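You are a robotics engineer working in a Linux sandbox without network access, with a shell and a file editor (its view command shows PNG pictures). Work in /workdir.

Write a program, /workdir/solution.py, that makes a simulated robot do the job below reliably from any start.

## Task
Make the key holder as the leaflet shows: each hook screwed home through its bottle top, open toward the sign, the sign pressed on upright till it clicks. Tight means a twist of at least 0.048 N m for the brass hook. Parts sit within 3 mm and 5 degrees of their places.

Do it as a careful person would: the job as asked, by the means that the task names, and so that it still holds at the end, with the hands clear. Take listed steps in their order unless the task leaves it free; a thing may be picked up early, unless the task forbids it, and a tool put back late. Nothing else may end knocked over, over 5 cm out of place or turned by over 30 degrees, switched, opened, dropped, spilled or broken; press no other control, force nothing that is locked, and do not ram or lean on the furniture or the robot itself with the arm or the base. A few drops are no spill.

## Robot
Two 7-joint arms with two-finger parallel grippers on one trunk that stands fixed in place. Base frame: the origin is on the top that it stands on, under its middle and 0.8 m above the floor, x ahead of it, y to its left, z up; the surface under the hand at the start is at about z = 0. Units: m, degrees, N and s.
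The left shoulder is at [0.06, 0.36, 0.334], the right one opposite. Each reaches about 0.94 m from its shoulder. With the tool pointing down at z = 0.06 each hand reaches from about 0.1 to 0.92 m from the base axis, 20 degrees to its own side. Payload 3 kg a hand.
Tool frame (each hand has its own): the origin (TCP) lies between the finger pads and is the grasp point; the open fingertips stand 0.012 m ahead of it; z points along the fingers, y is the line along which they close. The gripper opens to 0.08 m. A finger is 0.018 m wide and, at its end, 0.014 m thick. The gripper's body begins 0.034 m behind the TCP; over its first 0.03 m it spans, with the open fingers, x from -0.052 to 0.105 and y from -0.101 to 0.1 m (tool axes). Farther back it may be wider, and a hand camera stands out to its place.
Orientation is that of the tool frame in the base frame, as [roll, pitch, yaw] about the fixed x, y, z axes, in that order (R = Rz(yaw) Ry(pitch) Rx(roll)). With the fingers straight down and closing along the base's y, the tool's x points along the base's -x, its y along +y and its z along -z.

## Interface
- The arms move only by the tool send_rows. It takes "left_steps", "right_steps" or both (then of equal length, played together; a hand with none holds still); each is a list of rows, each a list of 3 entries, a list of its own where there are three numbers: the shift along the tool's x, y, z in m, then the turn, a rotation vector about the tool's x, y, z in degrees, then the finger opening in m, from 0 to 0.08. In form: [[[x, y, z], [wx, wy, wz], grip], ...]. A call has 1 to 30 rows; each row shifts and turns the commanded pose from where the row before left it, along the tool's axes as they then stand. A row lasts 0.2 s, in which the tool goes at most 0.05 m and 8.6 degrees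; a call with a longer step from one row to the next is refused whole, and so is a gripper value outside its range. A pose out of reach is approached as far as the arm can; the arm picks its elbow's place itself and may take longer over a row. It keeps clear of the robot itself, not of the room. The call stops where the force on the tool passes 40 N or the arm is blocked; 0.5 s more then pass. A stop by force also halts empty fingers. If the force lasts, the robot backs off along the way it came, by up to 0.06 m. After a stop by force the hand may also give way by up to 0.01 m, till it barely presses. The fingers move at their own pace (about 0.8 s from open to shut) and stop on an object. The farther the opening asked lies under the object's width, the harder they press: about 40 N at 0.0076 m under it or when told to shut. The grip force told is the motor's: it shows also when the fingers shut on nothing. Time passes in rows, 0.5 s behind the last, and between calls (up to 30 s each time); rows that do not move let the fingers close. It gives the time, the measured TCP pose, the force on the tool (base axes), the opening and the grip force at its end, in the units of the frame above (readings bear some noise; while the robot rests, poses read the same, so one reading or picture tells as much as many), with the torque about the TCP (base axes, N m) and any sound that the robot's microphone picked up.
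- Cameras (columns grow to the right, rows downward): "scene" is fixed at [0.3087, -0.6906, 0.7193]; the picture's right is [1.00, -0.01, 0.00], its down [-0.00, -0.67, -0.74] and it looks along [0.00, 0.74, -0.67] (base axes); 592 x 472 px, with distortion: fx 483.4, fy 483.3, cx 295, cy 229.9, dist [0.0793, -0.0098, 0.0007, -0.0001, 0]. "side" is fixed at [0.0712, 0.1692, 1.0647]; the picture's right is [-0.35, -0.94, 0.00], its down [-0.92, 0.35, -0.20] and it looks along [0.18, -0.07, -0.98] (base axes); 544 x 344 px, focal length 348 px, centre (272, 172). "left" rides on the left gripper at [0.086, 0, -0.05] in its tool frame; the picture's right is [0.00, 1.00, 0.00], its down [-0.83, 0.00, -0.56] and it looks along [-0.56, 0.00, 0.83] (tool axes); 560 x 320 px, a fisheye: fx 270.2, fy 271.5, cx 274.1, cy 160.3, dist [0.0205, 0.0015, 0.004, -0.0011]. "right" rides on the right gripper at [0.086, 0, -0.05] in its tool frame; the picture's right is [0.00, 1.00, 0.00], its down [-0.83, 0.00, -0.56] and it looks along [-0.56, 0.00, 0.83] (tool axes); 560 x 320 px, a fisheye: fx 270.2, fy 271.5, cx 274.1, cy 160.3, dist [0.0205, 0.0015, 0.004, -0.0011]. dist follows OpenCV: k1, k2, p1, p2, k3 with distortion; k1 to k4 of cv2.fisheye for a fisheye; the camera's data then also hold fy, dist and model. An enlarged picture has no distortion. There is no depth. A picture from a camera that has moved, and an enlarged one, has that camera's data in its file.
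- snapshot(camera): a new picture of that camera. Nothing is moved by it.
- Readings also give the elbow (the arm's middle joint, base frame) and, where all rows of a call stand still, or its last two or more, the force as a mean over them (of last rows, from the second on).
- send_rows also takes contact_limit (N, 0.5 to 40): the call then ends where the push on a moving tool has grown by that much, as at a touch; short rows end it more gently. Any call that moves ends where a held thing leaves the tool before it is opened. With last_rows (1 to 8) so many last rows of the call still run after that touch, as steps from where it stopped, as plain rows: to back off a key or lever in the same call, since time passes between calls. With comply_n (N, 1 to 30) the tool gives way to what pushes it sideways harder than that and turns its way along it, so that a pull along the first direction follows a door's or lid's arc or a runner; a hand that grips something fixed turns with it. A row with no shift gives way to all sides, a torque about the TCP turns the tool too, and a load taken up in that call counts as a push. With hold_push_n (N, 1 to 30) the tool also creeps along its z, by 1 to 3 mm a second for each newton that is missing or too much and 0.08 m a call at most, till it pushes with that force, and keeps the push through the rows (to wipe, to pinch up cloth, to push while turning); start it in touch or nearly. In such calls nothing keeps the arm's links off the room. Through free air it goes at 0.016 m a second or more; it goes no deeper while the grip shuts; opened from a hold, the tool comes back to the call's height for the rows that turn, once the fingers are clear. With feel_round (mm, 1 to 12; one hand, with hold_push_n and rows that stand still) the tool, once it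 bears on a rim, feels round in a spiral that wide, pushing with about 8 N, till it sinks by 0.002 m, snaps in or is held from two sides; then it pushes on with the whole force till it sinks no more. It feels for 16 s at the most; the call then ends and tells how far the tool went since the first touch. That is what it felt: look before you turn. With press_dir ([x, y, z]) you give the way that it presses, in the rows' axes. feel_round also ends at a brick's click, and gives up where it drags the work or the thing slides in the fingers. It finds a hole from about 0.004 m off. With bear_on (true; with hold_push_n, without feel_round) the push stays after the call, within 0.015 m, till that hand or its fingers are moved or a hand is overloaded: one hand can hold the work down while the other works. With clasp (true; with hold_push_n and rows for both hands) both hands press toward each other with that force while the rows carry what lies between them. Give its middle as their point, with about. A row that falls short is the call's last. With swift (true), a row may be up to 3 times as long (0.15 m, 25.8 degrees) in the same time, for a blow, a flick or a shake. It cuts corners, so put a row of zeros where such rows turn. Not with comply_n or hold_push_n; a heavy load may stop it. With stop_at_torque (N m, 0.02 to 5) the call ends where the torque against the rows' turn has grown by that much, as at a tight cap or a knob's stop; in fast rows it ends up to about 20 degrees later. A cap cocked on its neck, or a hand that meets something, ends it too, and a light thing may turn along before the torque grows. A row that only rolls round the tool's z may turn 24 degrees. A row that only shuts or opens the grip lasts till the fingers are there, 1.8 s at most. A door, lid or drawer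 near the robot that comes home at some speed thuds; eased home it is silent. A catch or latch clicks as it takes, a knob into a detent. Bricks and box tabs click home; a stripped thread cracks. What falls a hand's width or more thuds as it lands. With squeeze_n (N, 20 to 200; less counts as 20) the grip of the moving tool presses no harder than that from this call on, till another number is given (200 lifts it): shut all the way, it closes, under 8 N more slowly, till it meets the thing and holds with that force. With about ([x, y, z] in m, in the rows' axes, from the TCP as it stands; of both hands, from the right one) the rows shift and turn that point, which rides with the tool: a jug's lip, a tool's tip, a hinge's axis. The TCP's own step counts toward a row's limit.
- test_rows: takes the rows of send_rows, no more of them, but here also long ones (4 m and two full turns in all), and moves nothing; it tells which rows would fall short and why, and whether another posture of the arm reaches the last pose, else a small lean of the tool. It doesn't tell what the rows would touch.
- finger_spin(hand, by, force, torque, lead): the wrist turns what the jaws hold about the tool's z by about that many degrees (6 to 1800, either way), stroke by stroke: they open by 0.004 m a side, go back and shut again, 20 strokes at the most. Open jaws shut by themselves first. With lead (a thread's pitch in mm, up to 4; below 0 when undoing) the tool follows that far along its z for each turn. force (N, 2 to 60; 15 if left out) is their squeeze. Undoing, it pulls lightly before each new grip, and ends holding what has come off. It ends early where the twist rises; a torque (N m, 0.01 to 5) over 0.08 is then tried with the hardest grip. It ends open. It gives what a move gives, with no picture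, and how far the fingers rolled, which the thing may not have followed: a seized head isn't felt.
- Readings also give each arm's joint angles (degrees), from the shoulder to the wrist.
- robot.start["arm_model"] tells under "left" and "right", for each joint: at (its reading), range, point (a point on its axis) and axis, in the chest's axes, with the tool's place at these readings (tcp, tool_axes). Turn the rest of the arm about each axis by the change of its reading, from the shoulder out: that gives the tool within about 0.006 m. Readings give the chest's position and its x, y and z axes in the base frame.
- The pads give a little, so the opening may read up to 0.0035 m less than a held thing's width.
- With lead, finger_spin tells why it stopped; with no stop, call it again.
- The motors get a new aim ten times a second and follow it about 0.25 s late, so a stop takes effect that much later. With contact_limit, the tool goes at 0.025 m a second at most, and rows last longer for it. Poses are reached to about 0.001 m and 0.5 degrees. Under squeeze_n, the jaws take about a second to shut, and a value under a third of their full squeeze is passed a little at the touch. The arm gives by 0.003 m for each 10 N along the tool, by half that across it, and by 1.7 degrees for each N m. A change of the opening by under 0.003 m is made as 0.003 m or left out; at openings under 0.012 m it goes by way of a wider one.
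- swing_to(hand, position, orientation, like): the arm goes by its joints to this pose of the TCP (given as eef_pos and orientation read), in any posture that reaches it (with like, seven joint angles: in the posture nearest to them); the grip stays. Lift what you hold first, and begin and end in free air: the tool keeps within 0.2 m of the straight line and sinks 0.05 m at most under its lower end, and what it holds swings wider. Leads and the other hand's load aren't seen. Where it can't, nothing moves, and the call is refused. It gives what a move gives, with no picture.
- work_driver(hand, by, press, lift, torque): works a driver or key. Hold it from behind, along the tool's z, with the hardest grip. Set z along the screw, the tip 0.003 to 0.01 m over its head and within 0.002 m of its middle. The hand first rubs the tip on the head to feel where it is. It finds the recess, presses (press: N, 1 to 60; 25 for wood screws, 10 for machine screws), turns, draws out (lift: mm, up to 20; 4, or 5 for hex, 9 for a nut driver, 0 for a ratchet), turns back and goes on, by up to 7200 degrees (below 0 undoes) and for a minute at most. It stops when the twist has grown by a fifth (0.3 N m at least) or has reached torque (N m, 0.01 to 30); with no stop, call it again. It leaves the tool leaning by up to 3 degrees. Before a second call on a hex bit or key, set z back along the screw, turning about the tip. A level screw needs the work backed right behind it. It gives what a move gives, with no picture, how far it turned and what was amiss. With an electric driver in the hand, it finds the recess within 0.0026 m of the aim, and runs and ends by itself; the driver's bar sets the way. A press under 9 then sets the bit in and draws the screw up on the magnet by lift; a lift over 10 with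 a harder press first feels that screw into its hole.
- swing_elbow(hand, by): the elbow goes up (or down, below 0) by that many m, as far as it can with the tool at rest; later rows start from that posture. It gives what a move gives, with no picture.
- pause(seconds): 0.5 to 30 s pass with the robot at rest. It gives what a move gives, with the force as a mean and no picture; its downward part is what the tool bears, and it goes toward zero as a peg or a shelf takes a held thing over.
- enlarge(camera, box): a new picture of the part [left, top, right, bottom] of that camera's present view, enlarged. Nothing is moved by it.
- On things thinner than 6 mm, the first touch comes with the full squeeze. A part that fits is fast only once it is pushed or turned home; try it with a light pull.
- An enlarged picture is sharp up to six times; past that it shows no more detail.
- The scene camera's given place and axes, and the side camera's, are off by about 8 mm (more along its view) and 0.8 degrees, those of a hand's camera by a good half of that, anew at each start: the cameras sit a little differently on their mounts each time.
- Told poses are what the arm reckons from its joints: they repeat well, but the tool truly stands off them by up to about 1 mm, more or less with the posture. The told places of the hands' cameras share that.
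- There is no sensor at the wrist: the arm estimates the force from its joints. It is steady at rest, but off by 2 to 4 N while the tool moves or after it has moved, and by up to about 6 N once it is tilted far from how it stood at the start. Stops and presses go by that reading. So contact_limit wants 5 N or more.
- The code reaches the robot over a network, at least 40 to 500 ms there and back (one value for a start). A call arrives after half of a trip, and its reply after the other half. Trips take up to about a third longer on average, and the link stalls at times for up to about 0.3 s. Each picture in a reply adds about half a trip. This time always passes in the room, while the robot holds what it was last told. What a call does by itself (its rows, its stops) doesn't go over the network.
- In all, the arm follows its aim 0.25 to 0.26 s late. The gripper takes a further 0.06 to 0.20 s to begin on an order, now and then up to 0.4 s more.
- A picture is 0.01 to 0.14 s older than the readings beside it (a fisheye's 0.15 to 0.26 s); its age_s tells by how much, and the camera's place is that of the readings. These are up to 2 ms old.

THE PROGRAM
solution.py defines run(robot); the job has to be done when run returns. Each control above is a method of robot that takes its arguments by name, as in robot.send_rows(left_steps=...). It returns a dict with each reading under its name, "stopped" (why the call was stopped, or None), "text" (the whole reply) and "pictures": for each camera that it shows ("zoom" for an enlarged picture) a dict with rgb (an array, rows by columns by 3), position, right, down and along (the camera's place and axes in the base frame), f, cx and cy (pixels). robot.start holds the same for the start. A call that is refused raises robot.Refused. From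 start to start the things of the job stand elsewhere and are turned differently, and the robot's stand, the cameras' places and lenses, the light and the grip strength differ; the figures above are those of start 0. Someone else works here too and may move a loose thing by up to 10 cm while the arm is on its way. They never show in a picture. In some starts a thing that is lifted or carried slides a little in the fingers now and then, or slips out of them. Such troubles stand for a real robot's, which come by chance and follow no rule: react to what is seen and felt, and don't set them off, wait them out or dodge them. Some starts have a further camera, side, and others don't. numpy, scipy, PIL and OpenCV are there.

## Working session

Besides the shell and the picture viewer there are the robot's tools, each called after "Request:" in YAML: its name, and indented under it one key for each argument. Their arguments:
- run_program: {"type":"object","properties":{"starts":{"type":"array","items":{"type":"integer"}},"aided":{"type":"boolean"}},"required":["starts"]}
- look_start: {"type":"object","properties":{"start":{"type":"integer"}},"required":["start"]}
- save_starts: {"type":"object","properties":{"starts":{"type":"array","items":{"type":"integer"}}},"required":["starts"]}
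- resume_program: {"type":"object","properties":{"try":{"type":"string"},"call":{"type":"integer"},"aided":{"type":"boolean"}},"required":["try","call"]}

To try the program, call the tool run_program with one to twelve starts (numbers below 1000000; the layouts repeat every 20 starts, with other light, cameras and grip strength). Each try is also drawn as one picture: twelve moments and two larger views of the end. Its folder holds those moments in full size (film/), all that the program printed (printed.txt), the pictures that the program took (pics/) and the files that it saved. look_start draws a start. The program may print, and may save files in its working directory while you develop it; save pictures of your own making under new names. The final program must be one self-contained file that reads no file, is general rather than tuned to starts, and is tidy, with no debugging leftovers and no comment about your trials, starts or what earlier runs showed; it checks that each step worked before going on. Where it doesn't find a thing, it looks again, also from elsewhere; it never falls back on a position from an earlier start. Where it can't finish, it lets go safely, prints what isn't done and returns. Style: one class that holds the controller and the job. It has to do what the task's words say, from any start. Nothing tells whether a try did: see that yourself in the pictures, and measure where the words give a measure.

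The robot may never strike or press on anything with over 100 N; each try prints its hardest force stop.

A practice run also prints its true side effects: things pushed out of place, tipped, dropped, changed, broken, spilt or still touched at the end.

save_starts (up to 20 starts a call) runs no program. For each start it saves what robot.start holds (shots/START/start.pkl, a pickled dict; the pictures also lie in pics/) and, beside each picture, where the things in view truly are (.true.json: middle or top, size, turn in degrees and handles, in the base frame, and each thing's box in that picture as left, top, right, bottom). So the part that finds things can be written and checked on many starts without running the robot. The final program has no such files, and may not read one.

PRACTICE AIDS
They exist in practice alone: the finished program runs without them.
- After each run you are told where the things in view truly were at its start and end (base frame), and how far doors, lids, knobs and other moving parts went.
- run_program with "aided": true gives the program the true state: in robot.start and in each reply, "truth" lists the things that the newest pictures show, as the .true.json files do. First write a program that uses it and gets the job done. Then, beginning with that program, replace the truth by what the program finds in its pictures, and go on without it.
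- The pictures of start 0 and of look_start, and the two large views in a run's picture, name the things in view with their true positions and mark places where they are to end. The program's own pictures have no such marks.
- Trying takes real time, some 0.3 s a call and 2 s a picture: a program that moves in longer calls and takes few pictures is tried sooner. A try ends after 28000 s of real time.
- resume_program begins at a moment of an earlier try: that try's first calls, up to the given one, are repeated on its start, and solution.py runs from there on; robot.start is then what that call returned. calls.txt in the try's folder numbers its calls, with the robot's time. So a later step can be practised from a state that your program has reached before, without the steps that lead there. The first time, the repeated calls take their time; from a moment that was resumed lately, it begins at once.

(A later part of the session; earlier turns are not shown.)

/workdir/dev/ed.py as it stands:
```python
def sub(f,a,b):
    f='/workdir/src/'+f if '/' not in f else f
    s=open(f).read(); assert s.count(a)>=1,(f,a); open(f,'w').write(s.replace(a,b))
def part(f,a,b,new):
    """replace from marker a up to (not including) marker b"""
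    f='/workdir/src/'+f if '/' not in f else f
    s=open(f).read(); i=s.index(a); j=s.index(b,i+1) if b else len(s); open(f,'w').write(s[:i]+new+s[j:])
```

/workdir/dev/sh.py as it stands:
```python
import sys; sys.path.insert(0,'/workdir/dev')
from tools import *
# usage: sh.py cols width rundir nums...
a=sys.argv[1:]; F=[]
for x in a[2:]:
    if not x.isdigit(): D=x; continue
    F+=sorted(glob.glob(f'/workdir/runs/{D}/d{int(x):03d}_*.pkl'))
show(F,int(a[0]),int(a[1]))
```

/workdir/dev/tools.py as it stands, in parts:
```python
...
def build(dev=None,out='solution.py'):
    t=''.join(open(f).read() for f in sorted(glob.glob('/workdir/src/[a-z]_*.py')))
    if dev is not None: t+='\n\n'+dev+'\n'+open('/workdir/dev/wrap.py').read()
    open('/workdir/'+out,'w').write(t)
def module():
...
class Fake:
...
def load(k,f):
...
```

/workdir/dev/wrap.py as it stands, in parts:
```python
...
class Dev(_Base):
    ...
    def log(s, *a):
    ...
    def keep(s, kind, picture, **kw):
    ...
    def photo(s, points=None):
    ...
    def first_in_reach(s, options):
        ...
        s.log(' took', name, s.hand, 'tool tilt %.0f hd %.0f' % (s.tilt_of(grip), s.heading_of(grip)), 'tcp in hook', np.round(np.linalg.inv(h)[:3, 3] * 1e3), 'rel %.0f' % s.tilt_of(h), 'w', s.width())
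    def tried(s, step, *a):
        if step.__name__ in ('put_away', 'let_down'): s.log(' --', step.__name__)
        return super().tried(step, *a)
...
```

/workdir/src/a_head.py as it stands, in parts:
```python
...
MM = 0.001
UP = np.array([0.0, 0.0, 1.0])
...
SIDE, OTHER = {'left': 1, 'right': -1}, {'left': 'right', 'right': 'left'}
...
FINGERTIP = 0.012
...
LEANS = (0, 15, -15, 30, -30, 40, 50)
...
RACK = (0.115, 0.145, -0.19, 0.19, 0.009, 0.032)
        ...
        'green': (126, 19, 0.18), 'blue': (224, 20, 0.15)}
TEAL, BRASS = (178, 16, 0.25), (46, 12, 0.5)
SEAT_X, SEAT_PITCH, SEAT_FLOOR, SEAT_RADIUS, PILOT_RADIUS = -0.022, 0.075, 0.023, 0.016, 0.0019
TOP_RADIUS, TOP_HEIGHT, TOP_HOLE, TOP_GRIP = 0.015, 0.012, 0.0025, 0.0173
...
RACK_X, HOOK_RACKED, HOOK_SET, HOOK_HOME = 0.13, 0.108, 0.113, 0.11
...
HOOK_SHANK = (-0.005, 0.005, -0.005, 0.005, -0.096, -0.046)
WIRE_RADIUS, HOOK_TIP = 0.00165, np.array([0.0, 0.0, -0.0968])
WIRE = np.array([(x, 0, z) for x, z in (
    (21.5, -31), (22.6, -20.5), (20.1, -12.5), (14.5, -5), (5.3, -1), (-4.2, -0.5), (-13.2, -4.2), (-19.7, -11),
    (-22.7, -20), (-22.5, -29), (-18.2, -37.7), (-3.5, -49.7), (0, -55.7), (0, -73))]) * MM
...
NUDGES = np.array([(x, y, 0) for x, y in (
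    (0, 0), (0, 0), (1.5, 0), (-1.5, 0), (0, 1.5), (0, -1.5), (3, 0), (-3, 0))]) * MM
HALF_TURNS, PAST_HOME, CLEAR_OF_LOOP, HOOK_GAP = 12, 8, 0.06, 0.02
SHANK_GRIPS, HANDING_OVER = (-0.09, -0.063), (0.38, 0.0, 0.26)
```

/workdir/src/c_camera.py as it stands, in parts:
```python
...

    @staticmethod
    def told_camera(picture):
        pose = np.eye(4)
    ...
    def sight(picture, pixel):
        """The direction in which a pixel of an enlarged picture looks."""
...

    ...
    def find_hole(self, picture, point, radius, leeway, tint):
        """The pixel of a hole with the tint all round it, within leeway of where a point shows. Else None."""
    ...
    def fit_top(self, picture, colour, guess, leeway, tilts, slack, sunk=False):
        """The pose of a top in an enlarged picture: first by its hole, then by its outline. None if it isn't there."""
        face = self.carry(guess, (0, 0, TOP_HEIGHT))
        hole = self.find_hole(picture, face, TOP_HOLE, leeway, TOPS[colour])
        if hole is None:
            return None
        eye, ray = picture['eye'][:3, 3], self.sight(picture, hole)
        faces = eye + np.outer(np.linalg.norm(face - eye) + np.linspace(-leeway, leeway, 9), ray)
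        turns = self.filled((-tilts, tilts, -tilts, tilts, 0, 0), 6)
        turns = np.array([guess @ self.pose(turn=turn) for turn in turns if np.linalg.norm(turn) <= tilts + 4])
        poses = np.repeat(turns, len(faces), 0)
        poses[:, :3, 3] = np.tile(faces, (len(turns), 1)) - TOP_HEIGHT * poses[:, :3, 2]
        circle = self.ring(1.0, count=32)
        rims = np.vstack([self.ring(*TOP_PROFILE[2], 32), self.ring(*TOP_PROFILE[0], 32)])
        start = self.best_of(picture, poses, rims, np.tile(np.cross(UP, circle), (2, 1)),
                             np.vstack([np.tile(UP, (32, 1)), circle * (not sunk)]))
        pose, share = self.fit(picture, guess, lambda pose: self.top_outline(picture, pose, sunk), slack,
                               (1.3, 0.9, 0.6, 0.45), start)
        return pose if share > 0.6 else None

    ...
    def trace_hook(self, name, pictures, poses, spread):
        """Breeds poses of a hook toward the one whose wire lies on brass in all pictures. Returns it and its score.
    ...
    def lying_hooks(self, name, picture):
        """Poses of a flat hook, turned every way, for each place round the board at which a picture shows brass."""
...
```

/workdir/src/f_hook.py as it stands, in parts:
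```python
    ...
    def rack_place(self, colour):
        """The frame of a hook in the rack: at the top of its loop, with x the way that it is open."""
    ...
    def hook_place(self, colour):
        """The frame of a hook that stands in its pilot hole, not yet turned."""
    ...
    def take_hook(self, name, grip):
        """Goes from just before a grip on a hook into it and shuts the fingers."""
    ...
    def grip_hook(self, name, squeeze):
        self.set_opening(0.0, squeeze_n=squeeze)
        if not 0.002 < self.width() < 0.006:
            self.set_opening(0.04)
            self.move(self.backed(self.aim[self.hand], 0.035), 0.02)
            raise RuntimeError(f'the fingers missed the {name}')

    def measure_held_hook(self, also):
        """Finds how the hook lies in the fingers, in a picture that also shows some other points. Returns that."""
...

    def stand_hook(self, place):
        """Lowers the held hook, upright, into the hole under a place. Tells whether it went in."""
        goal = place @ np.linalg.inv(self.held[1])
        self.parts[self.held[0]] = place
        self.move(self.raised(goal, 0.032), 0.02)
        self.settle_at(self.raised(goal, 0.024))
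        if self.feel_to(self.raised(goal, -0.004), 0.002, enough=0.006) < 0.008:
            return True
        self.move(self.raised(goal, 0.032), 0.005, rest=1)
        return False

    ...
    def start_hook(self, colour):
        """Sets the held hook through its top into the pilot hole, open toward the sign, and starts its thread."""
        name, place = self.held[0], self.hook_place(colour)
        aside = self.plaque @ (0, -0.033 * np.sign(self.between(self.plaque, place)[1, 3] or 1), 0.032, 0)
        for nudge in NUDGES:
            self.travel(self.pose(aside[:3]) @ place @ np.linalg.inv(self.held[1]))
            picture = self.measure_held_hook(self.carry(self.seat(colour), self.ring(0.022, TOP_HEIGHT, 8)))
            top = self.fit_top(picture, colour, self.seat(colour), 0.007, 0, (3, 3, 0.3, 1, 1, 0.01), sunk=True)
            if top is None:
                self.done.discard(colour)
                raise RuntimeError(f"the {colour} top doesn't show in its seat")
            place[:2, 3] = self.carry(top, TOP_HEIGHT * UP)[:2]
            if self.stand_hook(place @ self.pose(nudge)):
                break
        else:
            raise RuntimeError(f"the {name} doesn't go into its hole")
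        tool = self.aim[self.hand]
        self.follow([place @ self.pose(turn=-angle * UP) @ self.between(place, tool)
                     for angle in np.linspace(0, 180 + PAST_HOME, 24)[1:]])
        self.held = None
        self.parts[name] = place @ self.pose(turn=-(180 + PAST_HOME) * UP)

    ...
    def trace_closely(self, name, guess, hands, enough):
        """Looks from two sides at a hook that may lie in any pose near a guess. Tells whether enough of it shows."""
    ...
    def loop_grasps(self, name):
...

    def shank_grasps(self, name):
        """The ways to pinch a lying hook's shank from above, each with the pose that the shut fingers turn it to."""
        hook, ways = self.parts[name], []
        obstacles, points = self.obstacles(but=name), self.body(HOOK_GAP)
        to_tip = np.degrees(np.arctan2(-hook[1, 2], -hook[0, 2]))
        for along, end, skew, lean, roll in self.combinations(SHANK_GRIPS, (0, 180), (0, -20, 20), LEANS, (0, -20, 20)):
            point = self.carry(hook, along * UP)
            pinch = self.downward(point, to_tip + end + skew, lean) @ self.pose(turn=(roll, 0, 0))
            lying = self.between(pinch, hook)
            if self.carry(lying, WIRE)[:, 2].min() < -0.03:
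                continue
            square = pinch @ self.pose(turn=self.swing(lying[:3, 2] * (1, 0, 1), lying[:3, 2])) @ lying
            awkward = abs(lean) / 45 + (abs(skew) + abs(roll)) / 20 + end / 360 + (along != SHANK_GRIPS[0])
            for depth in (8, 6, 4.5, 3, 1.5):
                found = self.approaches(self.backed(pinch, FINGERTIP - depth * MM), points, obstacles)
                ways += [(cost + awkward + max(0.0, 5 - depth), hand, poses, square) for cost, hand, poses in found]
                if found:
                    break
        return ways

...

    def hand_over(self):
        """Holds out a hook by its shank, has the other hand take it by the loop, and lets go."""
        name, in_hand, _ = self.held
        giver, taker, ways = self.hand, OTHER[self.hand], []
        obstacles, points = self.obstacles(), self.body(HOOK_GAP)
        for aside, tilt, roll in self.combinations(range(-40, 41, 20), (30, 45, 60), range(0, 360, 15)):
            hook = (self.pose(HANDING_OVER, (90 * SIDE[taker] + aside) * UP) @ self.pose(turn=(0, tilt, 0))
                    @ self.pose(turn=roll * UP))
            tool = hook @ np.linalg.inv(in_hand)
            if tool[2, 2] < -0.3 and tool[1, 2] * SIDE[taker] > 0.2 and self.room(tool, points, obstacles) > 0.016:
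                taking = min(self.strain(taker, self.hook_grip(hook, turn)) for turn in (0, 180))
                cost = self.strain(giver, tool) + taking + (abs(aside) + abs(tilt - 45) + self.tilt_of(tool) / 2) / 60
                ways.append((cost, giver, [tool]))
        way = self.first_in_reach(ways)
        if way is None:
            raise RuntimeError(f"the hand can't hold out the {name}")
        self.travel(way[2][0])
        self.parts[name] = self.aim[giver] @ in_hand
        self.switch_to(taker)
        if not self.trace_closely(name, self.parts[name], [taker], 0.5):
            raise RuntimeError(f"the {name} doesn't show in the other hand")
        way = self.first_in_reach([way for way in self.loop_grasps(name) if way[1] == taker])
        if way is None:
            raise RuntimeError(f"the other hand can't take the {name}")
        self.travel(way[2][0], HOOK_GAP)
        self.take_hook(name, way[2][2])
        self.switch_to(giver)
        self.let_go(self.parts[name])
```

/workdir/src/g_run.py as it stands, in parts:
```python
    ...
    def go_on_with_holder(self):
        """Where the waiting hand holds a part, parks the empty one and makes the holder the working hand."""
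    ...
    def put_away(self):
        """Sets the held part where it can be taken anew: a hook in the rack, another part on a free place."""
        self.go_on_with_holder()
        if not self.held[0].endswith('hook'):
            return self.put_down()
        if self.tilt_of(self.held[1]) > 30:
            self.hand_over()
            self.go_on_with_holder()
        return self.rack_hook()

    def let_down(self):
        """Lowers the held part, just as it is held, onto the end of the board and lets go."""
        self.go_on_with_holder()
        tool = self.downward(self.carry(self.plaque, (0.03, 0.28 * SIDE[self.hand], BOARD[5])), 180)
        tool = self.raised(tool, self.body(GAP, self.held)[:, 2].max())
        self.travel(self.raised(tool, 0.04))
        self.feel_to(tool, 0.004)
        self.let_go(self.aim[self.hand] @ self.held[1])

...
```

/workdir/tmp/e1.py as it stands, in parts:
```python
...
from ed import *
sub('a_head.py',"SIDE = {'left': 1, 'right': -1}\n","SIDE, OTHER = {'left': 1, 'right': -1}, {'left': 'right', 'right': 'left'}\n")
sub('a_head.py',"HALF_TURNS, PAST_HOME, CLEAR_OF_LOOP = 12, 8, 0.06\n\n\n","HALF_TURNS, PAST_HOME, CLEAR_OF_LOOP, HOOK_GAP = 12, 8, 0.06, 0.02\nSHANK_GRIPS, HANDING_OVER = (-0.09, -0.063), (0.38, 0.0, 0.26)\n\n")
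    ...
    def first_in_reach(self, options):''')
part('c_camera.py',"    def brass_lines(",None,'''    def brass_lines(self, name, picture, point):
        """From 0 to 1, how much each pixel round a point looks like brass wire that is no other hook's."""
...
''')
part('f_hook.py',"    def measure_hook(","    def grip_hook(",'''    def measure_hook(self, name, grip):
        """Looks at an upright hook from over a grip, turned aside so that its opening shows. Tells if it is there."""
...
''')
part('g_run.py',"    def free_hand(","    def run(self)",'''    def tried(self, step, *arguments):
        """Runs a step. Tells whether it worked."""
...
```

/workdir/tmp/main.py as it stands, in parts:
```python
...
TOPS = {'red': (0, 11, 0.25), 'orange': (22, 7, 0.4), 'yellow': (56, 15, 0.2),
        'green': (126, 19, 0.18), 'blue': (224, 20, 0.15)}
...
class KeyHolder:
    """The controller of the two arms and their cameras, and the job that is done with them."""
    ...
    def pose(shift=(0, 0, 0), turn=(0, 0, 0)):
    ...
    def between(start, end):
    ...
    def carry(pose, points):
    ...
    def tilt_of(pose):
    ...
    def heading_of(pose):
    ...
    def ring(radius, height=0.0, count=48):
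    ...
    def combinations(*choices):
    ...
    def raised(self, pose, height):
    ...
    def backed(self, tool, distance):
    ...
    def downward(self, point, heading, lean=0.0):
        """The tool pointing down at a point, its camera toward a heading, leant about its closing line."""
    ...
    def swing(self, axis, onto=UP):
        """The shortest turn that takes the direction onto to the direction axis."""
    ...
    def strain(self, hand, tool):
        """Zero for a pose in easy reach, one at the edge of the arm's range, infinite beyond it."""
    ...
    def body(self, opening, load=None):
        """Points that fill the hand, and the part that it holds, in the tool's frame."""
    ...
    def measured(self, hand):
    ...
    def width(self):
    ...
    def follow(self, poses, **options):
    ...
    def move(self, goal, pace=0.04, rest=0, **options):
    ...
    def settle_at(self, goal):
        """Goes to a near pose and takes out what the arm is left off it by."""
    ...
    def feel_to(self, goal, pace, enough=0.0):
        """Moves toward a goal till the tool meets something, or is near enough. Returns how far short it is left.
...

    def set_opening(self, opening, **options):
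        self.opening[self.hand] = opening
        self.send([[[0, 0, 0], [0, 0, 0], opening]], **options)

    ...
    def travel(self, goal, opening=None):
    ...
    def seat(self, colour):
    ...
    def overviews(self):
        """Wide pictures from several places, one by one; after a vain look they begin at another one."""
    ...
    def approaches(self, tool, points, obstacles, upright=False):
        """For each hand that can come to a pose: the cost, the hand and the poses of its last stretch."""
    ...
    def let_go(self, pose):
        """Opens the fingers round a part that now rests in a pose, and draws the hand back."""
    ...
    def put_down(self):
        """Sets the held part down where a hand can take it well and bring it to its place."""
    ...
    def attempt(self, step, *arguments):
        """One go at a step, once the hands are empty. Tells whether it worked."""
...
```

```bash
cd /workdir && python3 - <<'EOF'
import sys; sys.path.insert(0,'/workdir/dev')
from ed import *
sub('a_head.py',"TEAL, BRASS = (178, 16, 0.25), (46, 12, 0.5)","TEAL, BRASS, WOOD = (178, 16, 0.25), (46, 12, 0.5), (30, 14, 0.2)")
part('f_hook.py',"    def stand_hook(","        tool = self.aim[self.hand]\n        self.follow([place",'''    def top_hole(self, picture, colour):
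        top = self.fit_top(picture, colour, self.seat(colour), 0.007, 0, (3, 3, 0.3, 1, 1, 0.01), sunk=True)
        if top is None:
            self.done.discard(colour)
            raise RuntimeError(f"the {colour} top doesn't show in its seat")
        return self.carry(top, TOP_HEIGHT * UP)

    def rack_hole(self, picture, colour):
        mouth = self.carry(self.rack_place(colour), (RACK[5] - HOOK_RACKED) * UP)
        hole = self.find_hole(picture, mouth, PILOT_RADIUS, 0.005, WOOD)
        if hole is None:
            raise RuntimeError("the rack's hole doesn't show")
        return self.at_height(picture, hole, mouth[2])

    def stand_hook(self, place, find_mouth):
        """Looks at the held hook beside the hole under a place, and lowers it in upright. Returns where it stands."""
        name, place = self.held[0], place.copy()
        aside = self.plaque @ (0, -0.033 * np.sign(self.between(self.plaque, place)[1, 3] or 1), 0.032, 0)
        for nudge in NUDGES:
            self.travel(self.pose(aside[:3]) @ place @ np.linalg.inv(self.held[1]))
            picture = self.measure_held_hook(self.carry(place, self.ring(0.022, -0.078, 8)))
            place[:2, 3] = find_mouth(picture, name.split()[0])[:2]
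            goal = place @ self.pose(nudge) @ np.linalg.inv(self.held[1])
            self.parts[name] = place
            self.move(self.raised(goal, 0.032), 0.02)
            self.settle_at(self.raised(goal, 0.024))
            if 0 < self.feel_to(self.raised(goal, -0.005), 0.002, enough=0.007) < 0.0085:
                return place
            self.move(self.raised(goal, 0.032), 0.005, rest=1)
        raise RuntimeError(f"the {name} doesn't go into its hole")

    def rack_hook(self):
        """Stands the held hook in the rack again, open either way."""
        name, in_hand, _ = self.held
        places = [self.rack_place(name.split()[0]) @ self.pose(turn=turn * UP) for turn in (0, 180)]
        tools = [self.raised(place, 0.032) @ np.linalg.inv(in_hand) for place in places]
        way = self.first_in_reach([(self.strain(self.hand, tool), self.hand, [tool], place)
                                   for tool, place in zip(tools, places)])
        if way is None:
            raise RuntimeError(f"the hand can't bring the {name} to the rack")
        self.let_go(self.stand_hook(way[3], self.rack_hole))

    def start_hook(self, colour):
        """Sets the held hook through its top into the pilot hole, open toward the sign, and starts its thread."""
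        name, place = self.held[0], self.stand_hook(self.hook_place(colour), self.top_hole)
''')
sub('c_camera.py','''    @staticmethod
    def pixels_per_metre(''','''    def at_height(self, picture, pixel, height):
        eye, ray = picture['eye'][:3, 3], self.sight(picture, pixel)
        return eye + ray * (height - eye[2]) / ray[2]

    @staticmethod
    def pixels_per_metre(''')
sub('c_camera.py','''        eye, ray = picture['eye'][:3, 3], self.sight(picture, hole)
        guess[:3, 3] = eye + ray * (guess[2, 3] - eye[2]) / ray[2]
''','''        guess[:3, 3] = self.at_height(picture, hole, guess[2, 3])
''')
sub('/workdir/dev/wrap.py',"    def tried(s,","    def rack_hole(s, p, c):\n        r = super().rack_hole(p, c); s.log('  rack hole', np.round((r - s.rack_place(c)[:3, 3])[:2] * 1e3, 1)); return r\n    def tried(s,")
EOF
cat > tmp/t21.py <<'EOF'
import sys,time; sys.path.insert(0,'/workdir/dev')
from tools import *
m=module(); k=m.KeyHolder(Fake()); np.set_printoptions(suppress=True,precision=1)
for n,c in ((15,'orange'),(25,'yellow'),(55,'blue'),(56,'blue')):
    d=load(k,'/workdir/runs/028_start40/d%03d_hook.pkl'%n); print(n,(k.rack_hole(d['pic'],c)-k.rack_place(c)[:3,3])*1e3)
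d=load(k,'/workdir/runs/028_start40/d033_trace.pkl'); h=d['res']; print('tip',k.carry(h,m.HOOK_TIP)*1e3,'top',h[:3,3]*1e3)
EOF
python3 tmp/t21.py
```

```text
15 [  0.5   0.3 -76. ]
25 [  1.5   1.4 -76. ]
55 [  2.    1.3 -76. ]
56 [  1.8   1.3 -76. ]
tip [34.2 43.   4.7] top [119.2  -3.3   3.2]
```

```bash
cd /workdir && python3 - <<'EOF'
import sys; sys.path.insert(0,'/workdir/dev')
from ed import *
sub('a_head.py',"SHANK_GRIPS, HANDING_OVER = (-0.09, -0.063), (0.38, 0.0, 0.26)","HANDING_OVER = (0.38, 0.0, 0.26)")
part('f_hook.py',"    def shank_grasps(","    def hand_over(",'''    def pinches(self, name):
        """The ways to pinch a lying hook from above, best by its thread, each with the pose that this turns it to."""
        hook, ways = self.parts[name], []
        obstacles, points = self.obstacles(but=name), self.body(HOOK_GAP)
        stretches = [(HOOK_TIP, HOOK_TIP + 0.014 * UP, 0), (WIRE[-1], WIRE[-2], 1)]
        for first, last, bother in stretches + [(first, last, 6) for first, last in zip(WIRE[:9], WIRE[1:])]:
            along, askew = hook[:3, :3] @ (first - last), (0, -20, 20) if bother < 6 else (0,)
            for end, skew, lean, roll in self.combinations((0, 180), askew, LEANS, askew):
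                pinch = self.downward(self.carry(hook, (first + last) / 2),
                                      np.degrees(np.arctan2(along[1], along[0])) + end + skew, lean)
                pinch = pinch @ self.pose(turn=(roll, 0, 0))
                lying, wire = self.between(pinch, hook), along @ pinch[:3, :3] / np.linalg.norm(along)
                if self.carry(lying, WIRE)[:, 2].min() < -0.045:
                    continue
                square = pinch @ self.pose(turn=self.swing(wire * (1, 0, 1), wire)) @ lying
                awkward = bother + abs(lean) / 45 + (abs(skew) + abs(roll)) / 20 + end / 360
                for depth in (8, 6, 4.5, 3, 1.5, 0.3, -1):
                    tool = self.backed(pinch, FINGERTIP + 0.009 * abs(wire[2] / wire[0]) - depth * MM)
                    found = self.approaches(tool, points, obstacles)
                    ways += [(cost + awkward + max(0.0, 5 - depth) * 2, hand, [above, self.backed(tool, -2 * MM)], square)
                             for cost, hand, (above, _, _) in found]
                    if found:
                        break
        return ways

    def retrieve_hook(self, name):
        """Finds a hook that isn't where it stood and picks it up, by the top of its loop if that stands up."""
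        for picture in self.overviews():
            guess, score = self.trace_hook(name, [picture], self.lying_hooks(name, picture), 5)
            if score > 0.55 and self.trace_closely(name, guess, SIDE, 0.68):
                break
        else:
            raise RuntimeError(f'the {name} is nowhere in sight')
        hook = self.parts[name]
        if self.tilt_of(hook) < 5:
            self.parts[name] = self.pose(hook[:3, 3], self.heading_of(hook) * UP)
            return
        way = self.first_in_reach([(*way, hook) for way in self.loop_grasps(name)] + self.pinches(name))
        if way is None:
            raise RuntimeError(f'no hand can get at the {name}')
        _, _, (above, *_, grip), self.parts[name] = way
        self.travel(above, HOOK_GAP)
        self.take_hook(name, grip)
        self.move(above, 0.008)

''')
part('g_run.py',"        if not self.held[0].endswith('hook'):","    def let_down(",'''        name, in_hand, _ = self.held
        if not name.endswith('hook'):
            self.put_down()
        elif self.tilt_of(in_hand) < 20:
            self.rack_hook()
        elif np.linalg.inv(in_hand)[2, 3] < HOOK_SHANK[5]:
            self.hand_over()
            self.go_on_with_holder()
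            self.rack_hook()
        else:
            self.let_down()

''')
EOF
cat > tmp/t21.py <<'EOF'
import sys,time; sys.path.insert(0,'/workdir/dev')
from tools import *
m=module(); k=m.KeyHolder(Fake()); np.set_printoptions(suppress=True,precision=1)
for R,n in (('027',7),('028',12),('028',22),('028',33),('028',52)):
    d=load(k,'/workdir/runs/%s_start40/d%03d_trace.pkl'%(R,n)); h=d['res']; k.parts[d['name']]=h; t0=time.time(); W=sorted(k.pinches(d['name']),key=lambda w:w[0])
    print(R,n,len(W),'%.1fs'%(time.time()-t0))
    for w in W[:3]: print('   ',round(w[0],2),w[1],'tcp in hook',k.between(h,w[2][1])[:3,3]*1e3,'tilt %.0f'%k.tilt_of(w[2][1]),'low %.1f'%(k.carry(w[2][1],k.body(0.02))[:,2].min()*1e3))
EOF
python3 tmp/t21.py
```

```text
027 7 216 13.2s
    2.69 right tcp in hook [  0.5   2.9 -64.6] tilt 0 low 29.1
    3.19 left tcp in hook [  0.5   2.9 -64.6] tilt 0 low 29.1
    3.28 left tcp in hook [  0.5   2.9 -64.6] tilt 0 low 29.1
028 12 185 10.6s
    4.33 left tcp in hook [  -0.2   10.5 -105.4] tilt 50 low 32.6
    4.73 left tcp in hook [   1.5   10.9 -105.7] tilt 53 low 27.2
    5.06 left tcp in hook [ -5.2   7.5 -68.6] tilt 15 low 26.0
028 22 24 13.4s
    1.35 right tcp in hook [  0.1  -6.4 -93.3] tilt 0 low 48.6
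    1.67 left tcp in hook [  0.1  -6.4 -93.3] tilt 0 low 48.6
    2.64 left tcp in hook [  0.1  -6.4 -93.3] tilt 0 low 48.6
028 33 30 2.2s
    13.4 left tcp in hook [ 23.2  11.1 -16.7] tilt 40 low 0.1
    13.4 right tcp in hook [ 23.2  11.1 -16.7] tilt 40 low 0.1
    13.49 left tcp in hook [18.9 11.1 -7.9] tilt 40 low -0.1
028 52 269 11.8s
    2.45 left tcp in hook [  0.   -2.2 -64.3] tilt 0 low 16.9
    2.45 right tcp in hook [  0.   -2.2 -64.3] tilt 0 low 16.9
    2.52 left tcp in hook [  0.1  -4.4 -63.1] tilt 15 low 17.3
```

```bash
cd /workdir && sed -n '1,2p;386,390p' runs/028_start40/calls.txt | cut -c1-150; ls runs/028_start40/s0*.pkl | tr '\n' ' '; cat > tmp/s_rec.py <<'EOF'
VERBOSE=0; HOOKS=list(TOPS)
def SCRIPT(k):
    for go in range(5):
        if k.attempt(k.fix_hook,NAME): break
        if k.held:
            k.attempt(k.park)
            if k.tilt_of(k.parts[NAME])<1: break
    k.attempt(k.park)
EOF
python3 dev/tools.py "NAME='green hook'
$(cat tmp/s_rec.py)" 028_start40 388 && echo OK
```

```text
1 1.2 s send_rows
2 3.6 s send_rows
386 683.2 s send_rows
387 685.4 s send_rows
388 687.8 s send_rows
389 687.9 s test_rows
390 690.0 s send_rows
runs/028_start40/s0205.pkl runs/028_start40/s0270.pkl runs/028_start40/s0292.pkl runs/028_start40/s0331.pkl runs/028_start40/s0353.pkl runs/028_start40/s0388.pkl runs/028_start40/s0409.pkl runs/028_start40/s0422.pkl runs/028_start40/s0435.pkl runs/028_start40/s0458.pkl runs/028_start40/s0480.pkl runs/028_start40/s0558.pkl OK
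```

Request:
resume_program:
  try: "028_start40"
  call: 388
  aided: true

```text
start 40: the program ran to its end; ended at 902 s after 99 calls; force stops 0; side effects: none; picture: runs/029_start40/film.png
truly, at the start (base frame, m): drilled red top middle [0.417, 0.331, 0.015], turned 70.0 degrees; drilled orange top middle [0.335, 0.367, 0.012], turned -54.0 degrees; drilled yellow top middle [0.199, 0.3, 0.015], turned -75.0 degrees; drilled green top middle [0.202, 0.217, 0.015], turned 52.0 degrees; drilled blue top middle [0.329, 0.286, 0.015], turned 120.0 degrees; brass hook middle [0.425, 0.16, 0.061], turned -90.0 degrees; brass hook middle [0.425, 0.085, 0.061], turned -90.0 degrees; brass hook middle [0.425, 0.01, 0.061], turned -90.0 degrees; brass hook middle [0.425, -0.065, 0.061], turned -90.0 degrees; brass hook middle [0.425, -0.14, 0.061], turned -90.0 degrees; white sign middle [0.27, -0.3, 0.016], turned -152.0 degrees; key holder leaflet middle [0.661, 0.158, 0.133], turned -78.0 degrees; key holder board middle [0.33, 0.01, 0.017], turned -90.0 degrees; teal plaque middle [0.295, 0.01, 0.022], turned -90.0 degrees; wooden hanger middle [0.668, 0.649, 0.006], turned -88.0 degrees; silver top board middle [0.36, 0.645, 0.024], turned -89.0 degrees
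truly, at the end (base frame, m): drilled red top middle [0.273, 0.161, 0.029], turned 69.0 degrees; drilled orange top middle [0.274, 0.085, 0.029], turned -162.0 degrees; drilled yellow top middle [0.274, 0.011, 0.029], turned -90.0 degrees; drilled green top middle [0.275, -0.064, 0.029], turned 33.0 degrees; drilled blue top middle [0.274, -0.139, 0.029], turned 105.0 degrees; brass hook middle [0.274, 0.161, 0.063], turned -90.0 degrees; brass hook middle [0.425, 0.085, 0.061], turned -105.0 degrees; brass hook middle [0.425, 0.01, 0.061], turned -91.0 degrees; brass hook middle [0.314, -0.295, 0.013], turned 168.0 degrees; brass hook middle [0.425, -0.14, 0.061], turned -90.0 degrees; white sign middle [0.328, 0.011, 0.034], turned -90.0 degrees; bit holder middle [0.57, -0.551, 0.189], turned to 0.0 degrees (shut 0.0, open 360.0); direction switch middle [0.483, -0.509, 0.16], slid to 0.0 (shut 0.0, open 0.008); cordless screwdriver middle [0.488, -0.507, 0.13], turned -28.0 degrees; silver top board middle [0.36, 0.645, 0.024], turned -89.0 degrees; battery pack middle [0.487, -0.507, 0.03], turned -28.0 degrees
truly, parts that move: bit holder turns from 0 (shut) to 360 (open) degrees: 0 at the start, 0 to 0 on the way, 0 at the end; direction switch slides from 0 (shut) to 8 (open) mm: 0 at the start, 0 to 0 on the way, 0 at the end
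[792] TROUBLE RuntimeError('the fingers missed the green hook')
[827] TROUBLE RuntimeError('the fingers missed the green hook')
[861] TROUBLE RuntimeError('the fingers missed the green hook')
[896] TROUBLE RuntimeError('the fingers missed the green hook')
```

```bash
cd /workdir && cut -c1-190 runs/029_start40/log.txt | head -80
```

```text
[688] == fix_hook green hook call 388
[690]  #1 hook  None share 0.07 ([0.425, 0.01, 0.061], -91.0, 0)
[693]  #2 hook  None share 0.07 ([0.425, 0.01, 0.061], -91.0, 0)
[697]  #3 hook  None share 0.03 ([0.425, 0.01, 0.061], -91.0, 0)
[701]  #[4] trace [83.  16.7  2. ] tilt 73 score 0.92 ([0.077, 0.019, 0.004], 92) 
[706]   refused 0 of 26 [] FAILED
[709]  #[5] trace [82.6 23.   6. ] tilt 83 score 0.88 ([0.077, 0.019, 0.004], 92) 
[726]  #[6, 7] trace [77.9 19.4  4.2] tilt 91 score 0.91 ([0.077, 0.019, 0.004], 92) ('moved', ([-12.,  -8.,  -4.]), ([ 8., -9.,  2.]))
[741]     r 5 C at [116.5  24.8  16. ] off [ 0.9 -0.2  0.4] F [0.4, -2.3, 2.5] w 0.0205 Tz -0.14 hd 157.2 
[742]  took green hook right tool tilt 40 hd 157 tcp in hook [ 24.  12. -15.] rel 51 w 0.0027
[744] == -> False
[744] == park call 417
[744]  -- put_away
[750]     r 11 C at [ 323.9 -268.7   74.9] off [ 0.7  0.8 -0.3] F [1.9, 1.6, 2.9] w 0.0027 Tz 0.12 hd -179.9 
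[756] == -> True
[756] == fix_hook green hook call 422
[760]  #[8] trace [ 316.2 -295.2   10. ] tilt 88 score 0.66 ([0.314, -0.295, 0.013], 92) 
[770]  #[9, 10] trace [ 314.2 -294.6   10.6] tilt 92 score 0.87 ([0.314, -0.295, 0.013], 92) ('moved', ([-2., -2., -2.]), ([ 3., -3.,  0.]))
[789]     l 5 C at [ 271.4 -299.9   21.5] off [-0.3 -0.5  1. ] F [-0.2, 0.0, 3.4] w 0.0198 Tz 0.14 hd -173.9 
[792] TROUBLE RuntimeError('the fingers missed the green hook')
[792] == -> False
[792] == fix_hook green hook call 438
[796]  #[11] trace [ 316.1 -294.4   10.5] tilt 87 score 0.67 ([0.314, -0.295, 0.013], 92) 
[806]  #[12, 13] trace [ 314.8 -295.2   10.7] tilt 90 score 0.87 ([0.314, -0.295, 0.013], 92) ('moved', ([-5., -2., -2.]), ([ 3., -5., -2.]))
[824]     l 5 C at [ 272.4 -300.4   21.2] off [ 0.1 -0.1  0.7] F [0.0, 0.6, 4.4] w 0.0198 Tz 0.13 hd -173.2 
[827] TROUBLE RuntimeError('the fingers missed the green hook')
[827] == -> False
[827] == fix_hook green hook call 454
[831]  #[14] trace [ 315.8 -293.9   11.4] tilt 87 score 0.66 ([0.314, -0.295, 0.013], 92) 
[840]  #[15, 16] trace [ 314.4 -295.2   10.8] tilt 91 score 0.87 ([0.314, -0.295, 0.013], 92) ('moved', ([-6., -4., -2.]), ([ 5., -6., -1.]))
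[858]     l 5 C at [ 272.5 -300.7   21.4] off [ 0.5 -0.1  1. ] F [-0.6, 0.4, 4.0] w 0.0201 Tz 0.29 hd -172.9 
[861] TROUBLE RuntimeError('the fingers missed the green hook')
[861] == -> False
[861] == fix_hook green hook call 470
[865]  #[17] trace [ 315.8 -294.1   11.1] tilt 89 score 0.68 ([0.314, -0.295, 0.013], 92) 
[875]  #[18, 19] trace [ 314.5 -294.9   11.1] tilt 91 score 0.87 ([0.314, -0.295, 0.013], 92) ('moved', ([-3., -2., -1.]), ([ 2., -3., -1.]))
[892]     l 5 C at [ 272.4 -300.8   21.2] off [ 0.3 -0.4  0.3] F [-1.1, 0.6, 1.0] w 0.0205 Tz 0.13 hd -172.5 
[896] TROUBLE RuntimeError('the fingers missed the green hook')
[896] == -> False
[896] == park call 486
[902] == -> True
```

```bash
cd /workdir && python3 - <<'EOF'
import sys; sys.path.insert(0,'/workdir/dev')
from ed import *
if 'def set_opening' not in open('dev/wrap.py').read():
    sub('/workdir/dev/wrap.py',"    def tried(s,","    def set_opening(s, o, **kw):\n        super().set_opening(o, **kw)\n        if o == 0 and kw.get('squeeze_n') == 40:\n            s.log('   shut w', s.width())\n            if s.width() < 0.0025 and s.measured(s.hand)[2, 3] < 0.07 and globals().get('SHOW'): s.keep('shut', s.photo(s.carry(s.measured(s.hand), s.ring(0.035, 0.01, 8))))\n    def tried(s,")
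EOF
python3 dev/tools.py "NAME='green hook'; SHOW=1
$(sed 's/range(5)/range(1)/' tmp/s_rec.py)" 029_start40 422 && echo OK
```

```text
OK
```

Request:
resume_program:
  try: "029_start40"
  call: 422

```text
start 40: the program ran to its end; ended at 800 s after 18 calls; force stops 0; side effects: none; picture: runs/030_start40/film.png
truly, at the start (base frame, m): drilled red top middle [0.417, 0.331, 0.015], turned 70.0 degrees; drilled orange top middle [0.335, 0.367, 0.012], turned -54.0 degrees; drilled yellow top middle [0.199, 0.3, 0.015], turned -75.0 degrees; drilled green top middle [0.202, 0.217, 0.015], turned 52.0 degrees; drilled blue top middle [0.329, 0.286, 0.015], turned 120.0 degrees; brass hook middle [0.425, 0.16, 0.061], turned -90.0 degrees; brass hook middle [0.425, 0.085, 0.061], turned -90.0 degrees; brass hook middle [0.425, 0.01, 0.061], turned -90.0 degrees; brass hook middle [0.425, -0.065, 0.061], turned -90.0 degrees; brass hook middle [0.425, -0.14, 0.061], turned -90.0 degrees; white sign middle [0.27, -0.3, 0.016], turned -152.0 degrees; key holder leaflet middle [0.661, 0.158, 0.133], turned -78.0 degrees; key holder board middle [0.33, 0.01, 0.017], turned -90.0 degrees; teal plaque middle [0.295, 0.01, 0.022], turned -90.0 degrees; wooden hanger middle [0.668, 0.649, 0.006], turned -88.0 degrees; silver top board middle [0.36, 0.645, 0.024], turned -89.0 degrees
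truly, at the end (base frame, m): drilled red top middle [0.273, 0.161, 0.029], turned 69.0 degrees; drilled orange top middle [0.274, 0.085, 0.029], turned -162.0 degrees; drilled yellow top middle [0.274, 0.011, 0.029], turned -90.0 degrees; drilled green top middle [0.275, -0.064, 0.029], turned 33.0 degrees; drilled blue top middle [0.274, -0.139, 0.029], turned 105.0 degrees; brass hook middle [0.274, 0.161, 0.063], turned -90.0 degrees; brass hook middle [0.425, 0.085, 0.061], turned -105.0 degrees; brass hook middle [0.425, 0.01, 0.061], turned -91.0 degrees; brass hook middle [0.314, -0.294, 0.013], turned 167.0 degrees; brass hook middle [0.425, -0.14, 0.061], turned -90.0 degrees; white sign middle [0.328, 0.011, 0.034], turned -90.0 degrees; bit holder middle [0.57, -0.551, 0.189], turned to 0.0 degrees (shut 0.0, open 360.0); direction switch middle [0.483, -0.509, 0.16], slid to 0.0 (shut 0.0, open 0.008); cordless screwdriver middle [0.488, -0.507, 0.13], turned -28.0 degrees; silver top board middle [0.36, 0.645, 0.024], turned -89.0 degrees; battery pack middle [0.487, -0.507, 0.03], turned -28.0 degrees
truly, parts that move: bit holder turns from 0 (shut) to 360 (open) degrees: 0 at the start, 0 to 0 on the way, 0 at the end; direction switch slides from 0 (shut) to 8 (open) mm: 0 at the start, 0 to 0 on the way, 0 at the end
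[793] TROUBLE RuntimeError('the fingers missed the green hook')
```

```bash
cd /workdir && R=$(ls runs | tail -1); cut -c1-190 runs/$R/log.txt | head -30; ls runs/$R/*.pkl; python3 dev/sh.py 4 380 $R 1 2 3 4
```

```text
[756] == fix_hook green hook call 422
[760]  #[1] trace [ 316.2 -292.8   11.9] tilt 87 score 0.70 ([0.314, -0.295, 0.013], 92) 
[770]  #[2, 3] trace [ 314.  -294.4   10.7] tilt 92 score 0.88 ([0.314, -0.295, 0.013], 92) ('moved', ([-5., -5., -3.]), ([ 5., -5., -1.]))
[789]     l 5 C at [ 271.7 -299.2   21.2] off [0.2 0.  0.6] F [0.5, 0.5, 0.8] w 0.0198 Tz 0.27 hd -173.3 
[791]    shut w 0.0019
[793] TROUBLE RuntimeError('the fingers missed the green hook')
[793] == -> False
[793] == park call 439
[800] == -> True
runs/030_start40/d001_trace.pkl
runs/030_start40/d002_trace.pkl
runs/030_start40/d003_trace.pkl
runs/030_start40/d004_shut.pkl
runs/030_start40/s0422.pkl
runs/030_start40/s0439.pkl
```

```bash
cd /workdir && grep -h "contact_limit': 40" runs/024_start*/log.txt | grep -o " w [-0-9.]*" | sort | uniq -c; python3 - <<'EOF'
import sys; sys.path.insert(0,'/workdir/dev')
from ed import *
sub('f_hook.py',"if not 0.002 < self.width() < 0.006:","if not 0.0012 < self.width() < 0.006:")
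EOF
cat > tmp/s_rec2.py <<'EOF'
def SCRIPT(k):
    for go in range(5):
        if k.attempt(k.fix_hook,NAME): break
        if k.held:
            k.attempt(k.park)
            if k.tilt_of(k.parts[NAME])<1: break
    SCRIPT2(k)
EOF
python3 dev/tools.py "NAME='green hook'; SLIPS={'blue':0.45,'yellow':22,'orange':2}; FULL=0; GOES_=4
$(sed 's/def SCRIPT/def SCRIPT2/' tmp/s_slip.py)
$(cat tmp/s_rec2.py)" 029_start40 422 && echo OK
```

```text
     67  w 0.0
OK
```

Request:
resume_program:
  try: "029_start40"
  call: 422

```text
start 40: the program ran to its end; ended at 1457 s after 294 calls; force stops 0; side effects: none; picture: runs/031_start40/film.png
truly, at the start (base frame, m): drilled red top middle [0.417, 0.331, 0.015], turned 70.0 degrees; drilled orange top middle [0.335, 0.367, 0.012], turned -54.0 degrees; drilled yellow top middle [0.199, 0.3, 0.015], turned -75.0 degrees; drilled green top middle [0.202, 0.217, 0.015], turned 52.0 degrees; drilled blue top middle [0.329, 0.286, 0.015], turned 120.0 degrees; brass hook middle [0.425, 0.16, 0.061], turned -90.0 degrees; brass hook middle [0.425, 0.085, 0.061], turned -90.0 degrees; brass hook middle [0.425, 0.01, 0.061], turned -90.0 degrees; brass hook middle [0.425, -0.065, 0.061], turned -90.0 degrees; brass hook middle [0.425, -0.14, 0.061], turned -90.0 degrees; white sign middle [0.27, -0.3, 0.016], turned -152.0 degrees; key holder leaflet middle [0.661, 0.158, 0.133], turned -78.0 degrees; key holder board middle [0.33, 0.01, 0.017], turned -90.0 degrees; teal plaque middle [0.295, 0.01, 0.022], turned -90.0 degrees; wooden hanger middle [0.668, 0.649, 0.006], turned -88.0 degrees; silver top board middle [0.36, 0.645, 0.024], turned -89.0 degrees
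truly, at the end (base frame, m): drilled red top middle [0.275, 0.161, 0.029], turned 69.0 degrees; drilled orange top middle [0.275, 0.086, 0.029], turned -162.0 degrees; drilled yellow top middle [0.275, 0.011, 0.029], turned -90.0 degrees; drilled green top middle [0.275, -0.064, 0.029], turned 34.0 degrees; drilled blue top middle [0.275, -0.139, 0.029], turned 104.0 degrees; brass hook middle [0.274, 0.161, 0.063], turned -90.0 degrees; brass hook middle [0.274, 0.086, 0.063], turned -91.0 degrees; brass hook middle [0.274, 0.011, 0.063], turned -90.0 degrees; brass hook middle [0.425, -0.065, 0.061], turned -90.0 degrees; brass hook middle [0.357, 0.283, 0.013], turned 12.0 degrees; white sign middle [0.328, 0.011, 0.034], turned -90.0 degrees; bit holder middle [0.57, -0.551, 0.189], turned to 0.0 degrees (shut 0.0, open 360.0); direction switch middle [0.483, -0.509, 0.16], slid to 0.0 (shut 0.0, open 0.008); cordless screwdriver middle [0.488, -0.507, 0.13], turned -28.0 degrees; silver top board middle [0.36, 0.645, 0.024], turned -89.0 degrees; battery pack middle [0.487, -0.507, 0.03], turned -28.0 degrees
truly, parts that move: bit holder turns from 0 (shut) to 360 (open) degrees: 0 at the start, 0 to 0 on the way, 0 at the end; direction switch slides from 0 (shut) to 8 (open) mm: 0 at the start, 0 to 0 on the way, 0 at the end
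[920] TROUBLE RuntimeError("the blue hook doesn't show in the other hand")
[931] TROUBLE RuntimeError("the blue hook doesn't show in the other hand")
[938] TROUBLE RuntimeError('a pose was out of reach')
[946] TROUBLE RuntimeError("the blue hook doesn't show in the other hand")
[956] TROUBLE RuntimeError("the blue hook doesn't show in the other hand")
[964] TROUBLE RuntimeError('a pose was out of reach')
```

```bash
cd /workdir && R=$(ls runs | tail -1); grep -v " T at \| 5 C at\|shut w" runs/$R/log.txt | cut -c1-185 | head -90
```

```text
[756] == fix_hook green hook call 422
[760]  #[1] trace [ 315.9 -290.9   14.1] tilt 89 score 0.74 ([0.314, -0.295, 0.013], 92) 
[771]  #[2, 3] trace [ 314.5 -294.1   11.5] tilt 91 score 0.92 ([0.314, -0.295, 0.013], 92) ('moved', ([-5., -4., -2.]), ([ 2., -3., -0.]))
[796]  took green hook left tool tilt 0 hd -173 tcp in hook [  1.   9. -90.] rel 89 w 0.0019
[799] == -> False
[799] == park call 437
[799]  -- put_away
[817]  #[4, 5] trace [380.6  35.  227.5] tilt 43 score 0.82 ([0.425, 0.01, 0.061], 0) ('moved', ([ 1.,  3., -0.]), ([-2.,  0., -1.]))
[827]  took green hook right tool tilt 43 hd -0 tcp in hook [ 0.  0. -2.] rel 0 w 0.003
[837]  #6 hook held (([-1.3, -0.2,  1.1]), ([ 1. , -0.6, -0.9]), 'tip', ([424.4, -31. ,  44.3]), 'yaw -1.6') share 0.54 ([0.425, 0.01, 0.061], -91.0, 0)
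[837]   rack hole [-0.4 -0.1]
[844]     r 15 C at [425.7 -65.3 106.2] off [ 0.2 -0.4  6.7] F [-0.5, 1.5, 3.3] w 0.003 Tz 0.17 hd -0.1 STOP 15 (right
[853] == -> True
[853] == drop blue 0.45
[858]  #7 hook  (([ 1.4,  1.2, -0.4]), ([-0.5, -0.4,  0.4]), 'tip', ([ 426.1, -139.7,   10.4]), 'yaw 0.1') share 0.41 ([0.425, -0.14, 0.061], -90.0, 0)
[865]  took blue hook left tool tilt 0 hd -180 tcp in hook [ 0. -0. -2.] rel 0 w 0.003
[869] truth [([0.314, -0.295, 0.013], 92, 167.0)]
[869] == fix_hook blue hook call 472
[871]  #8 hook  None share 0.07 ([0.425, -0.14, 0.061], -90.0, 0)
[874]  #9 hook  None share 0.07 ([0.425, -0.14, 0.061], -90.0, 0)
[877]  #10 hook  None share 0.06 ([0.425, -0.14, 0.061], -90.0, 0)
[881]  #[11] trace [364.  -99.7  18.4] tilt 90 score 0.87 ([0.425, -0.14, 0.061], 0) 
[888]  #[12, 13] trace [363.4 -93.3  29.8] tilt 91 score 0.92 ([0.425, -0.14, 0.061], 0) ('moved', ([  4., -11.,   2.]), ([-1., -2., -4.]))
[909]  took blue hook left tool tilt 40 hd -13 tcp in hook [ -0.  -8. -59.] rel 51 w 0.0049
[912] == -> False
[912] == park call 494
[912]  -- put_away
[920]   refused 0 of 1 [] FAILED
[920] TROUBLE RuntimeError("the blue hook doesn't show in the other hand")
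[920]  -- put_away
[931]   refused 0 of 1 [] FAILED
[931] TROUBLE RuntimeError("the blue hook doesn't show in the other hand")
[931]  -- let_down
[938]     l 15  at [331.9 287.4  83.4] off [ 5.7 -3.1  1.3] F [1.7, -0.7, -0.5] w 0.0049 Tz 0.16 hd 179.0 left hand out of reach, approached as far as the arm can: row 13 (row 13: the a
[938] TROUBLE RuntimeError('a pose was out of reach')
[938] == -> False
[938] == fix_hook blue hook call 507
[938]  -- put_away
[946]   refused 0 of 1 [] FAILED
[946] TROUBLE RuntimeError("the blue hook doesn't show in the other hand")
[946]  -- put_away
[956]   refused 0 of 1 [] FAILED
[956] TROUBLE RuntimeError("the blue hook doesn't show in the other hand")
[956]  -- let_down
[964]     l 15  at [332.1 288.7  82.6] off [ 5.9 -1.8  0.5] F [1.5, -0.7, 0.8] w 0.0049 Tz 0.08 hd 179.3 left hand out of reach, approached as far as the arm can: row 13 (row 13: the ar
[964] TROUBLE RuntimeError('a pose was out of reach')
[964] == -> False
[964] == park call 520
[964]  -- put_away
[972]   refused 0 of 1 [] FAILED
[972] TROUBLE RuntimeError("the blue hook doesn't show in the other hand")
[972]  -- put_away
[982]   refused 0 of 1 [] FAILED
[982] TROUBLE RuntimeError("the blue hook doesn't show in the other hand")
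[982]  -- let_down
[990]     l 15  at [332.9 288.6  82.2] off [ 6.7 -1.9  0.1] F [0.8, -0.5, -0.5] w 0.0049 Tz 0.07 hd 179.3 left hand out of reach, approached as far as the arm can: row 13 (row 13: the a
[990] TROUBLE RuntimeError('a pose was out of reach')
[990] == -> False
[990] == fix_hook blue hook call 533
[990]  -- put_away
[998]   refused 0 of 1 [] FAILED
[998] TROUBLE RuntimeError("the blue hook doesn't show in the other hand")
[998]  -- put_away
[1008]   refused 0 of 1 [] FAILED
[1008] TROUBLE RuntimeError("the blue hook doesn't show in the other hand")
[1008]  -- let_down
[1016]     l 15  at [332.5 287.2  82.3] off [ 6.3 -3.3  0.2] F [1.9, -0.4, -1.1] w 0.0049 Tz 0.17 hd 179.1 left hand out of reach, approached as far as the arm can: row 13 (row 13: the 
[1016] TROUBLE RuntimeError('a pose was out of reach')
[1016] == -> False
[1016] == park call 546
[1016]  -- put_away
[1024]   refused 0 of 1 [] FAILED
[1024] TROUBLE RuntimeError("the blue hook doesn't show in the other hand")
[1024]  -- put_away
[1034]   refused 0 of 1 [] FAILED
[1034] TROUBLE RuntimeError("the blue hook doesn't show in the other hand")
[1034]  -- let_down
[1041]     l 15  at [331.2 288.5  82.9] off [ 5.  -2.   0.8] F [0.7, 0.2, 0.3] w 0.0046 Tz 0.13 hd 178.9 left hand out of reach, approached as far as the arm can: row 13 (row 13: the ar
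[1041] TROUBLE RuntimeError('a pose was out of reach')
[1041] == -> False
[1041] == fix_hook blue hook call 559
[1041]  -- put_away
[1050]   refused 0 of 1 [] FAILED
[1050] TROUBLE RuntimeError("the blue hook doesn't show in the other hand")
[1050]  -- put_away
[1059]   refused 0 of 1 [] FAILED
[1059] TROUBLE RuntimeError("the blue hook doesn't show in the other hand")
[1059]  -- let_down
[1067]     l 15  at [333.1 288.4  81.7] off [ 6.9 -2.1 -0.4] F [1.9, -0.1, -0.4] w 0.0046 Tz 0.14 hd 179.2 left hand out of reach, approached as far as the arm can: row 13 (row 13: the 
[1067] TROUBLE RuntimeError('a pose was out of reach')
```

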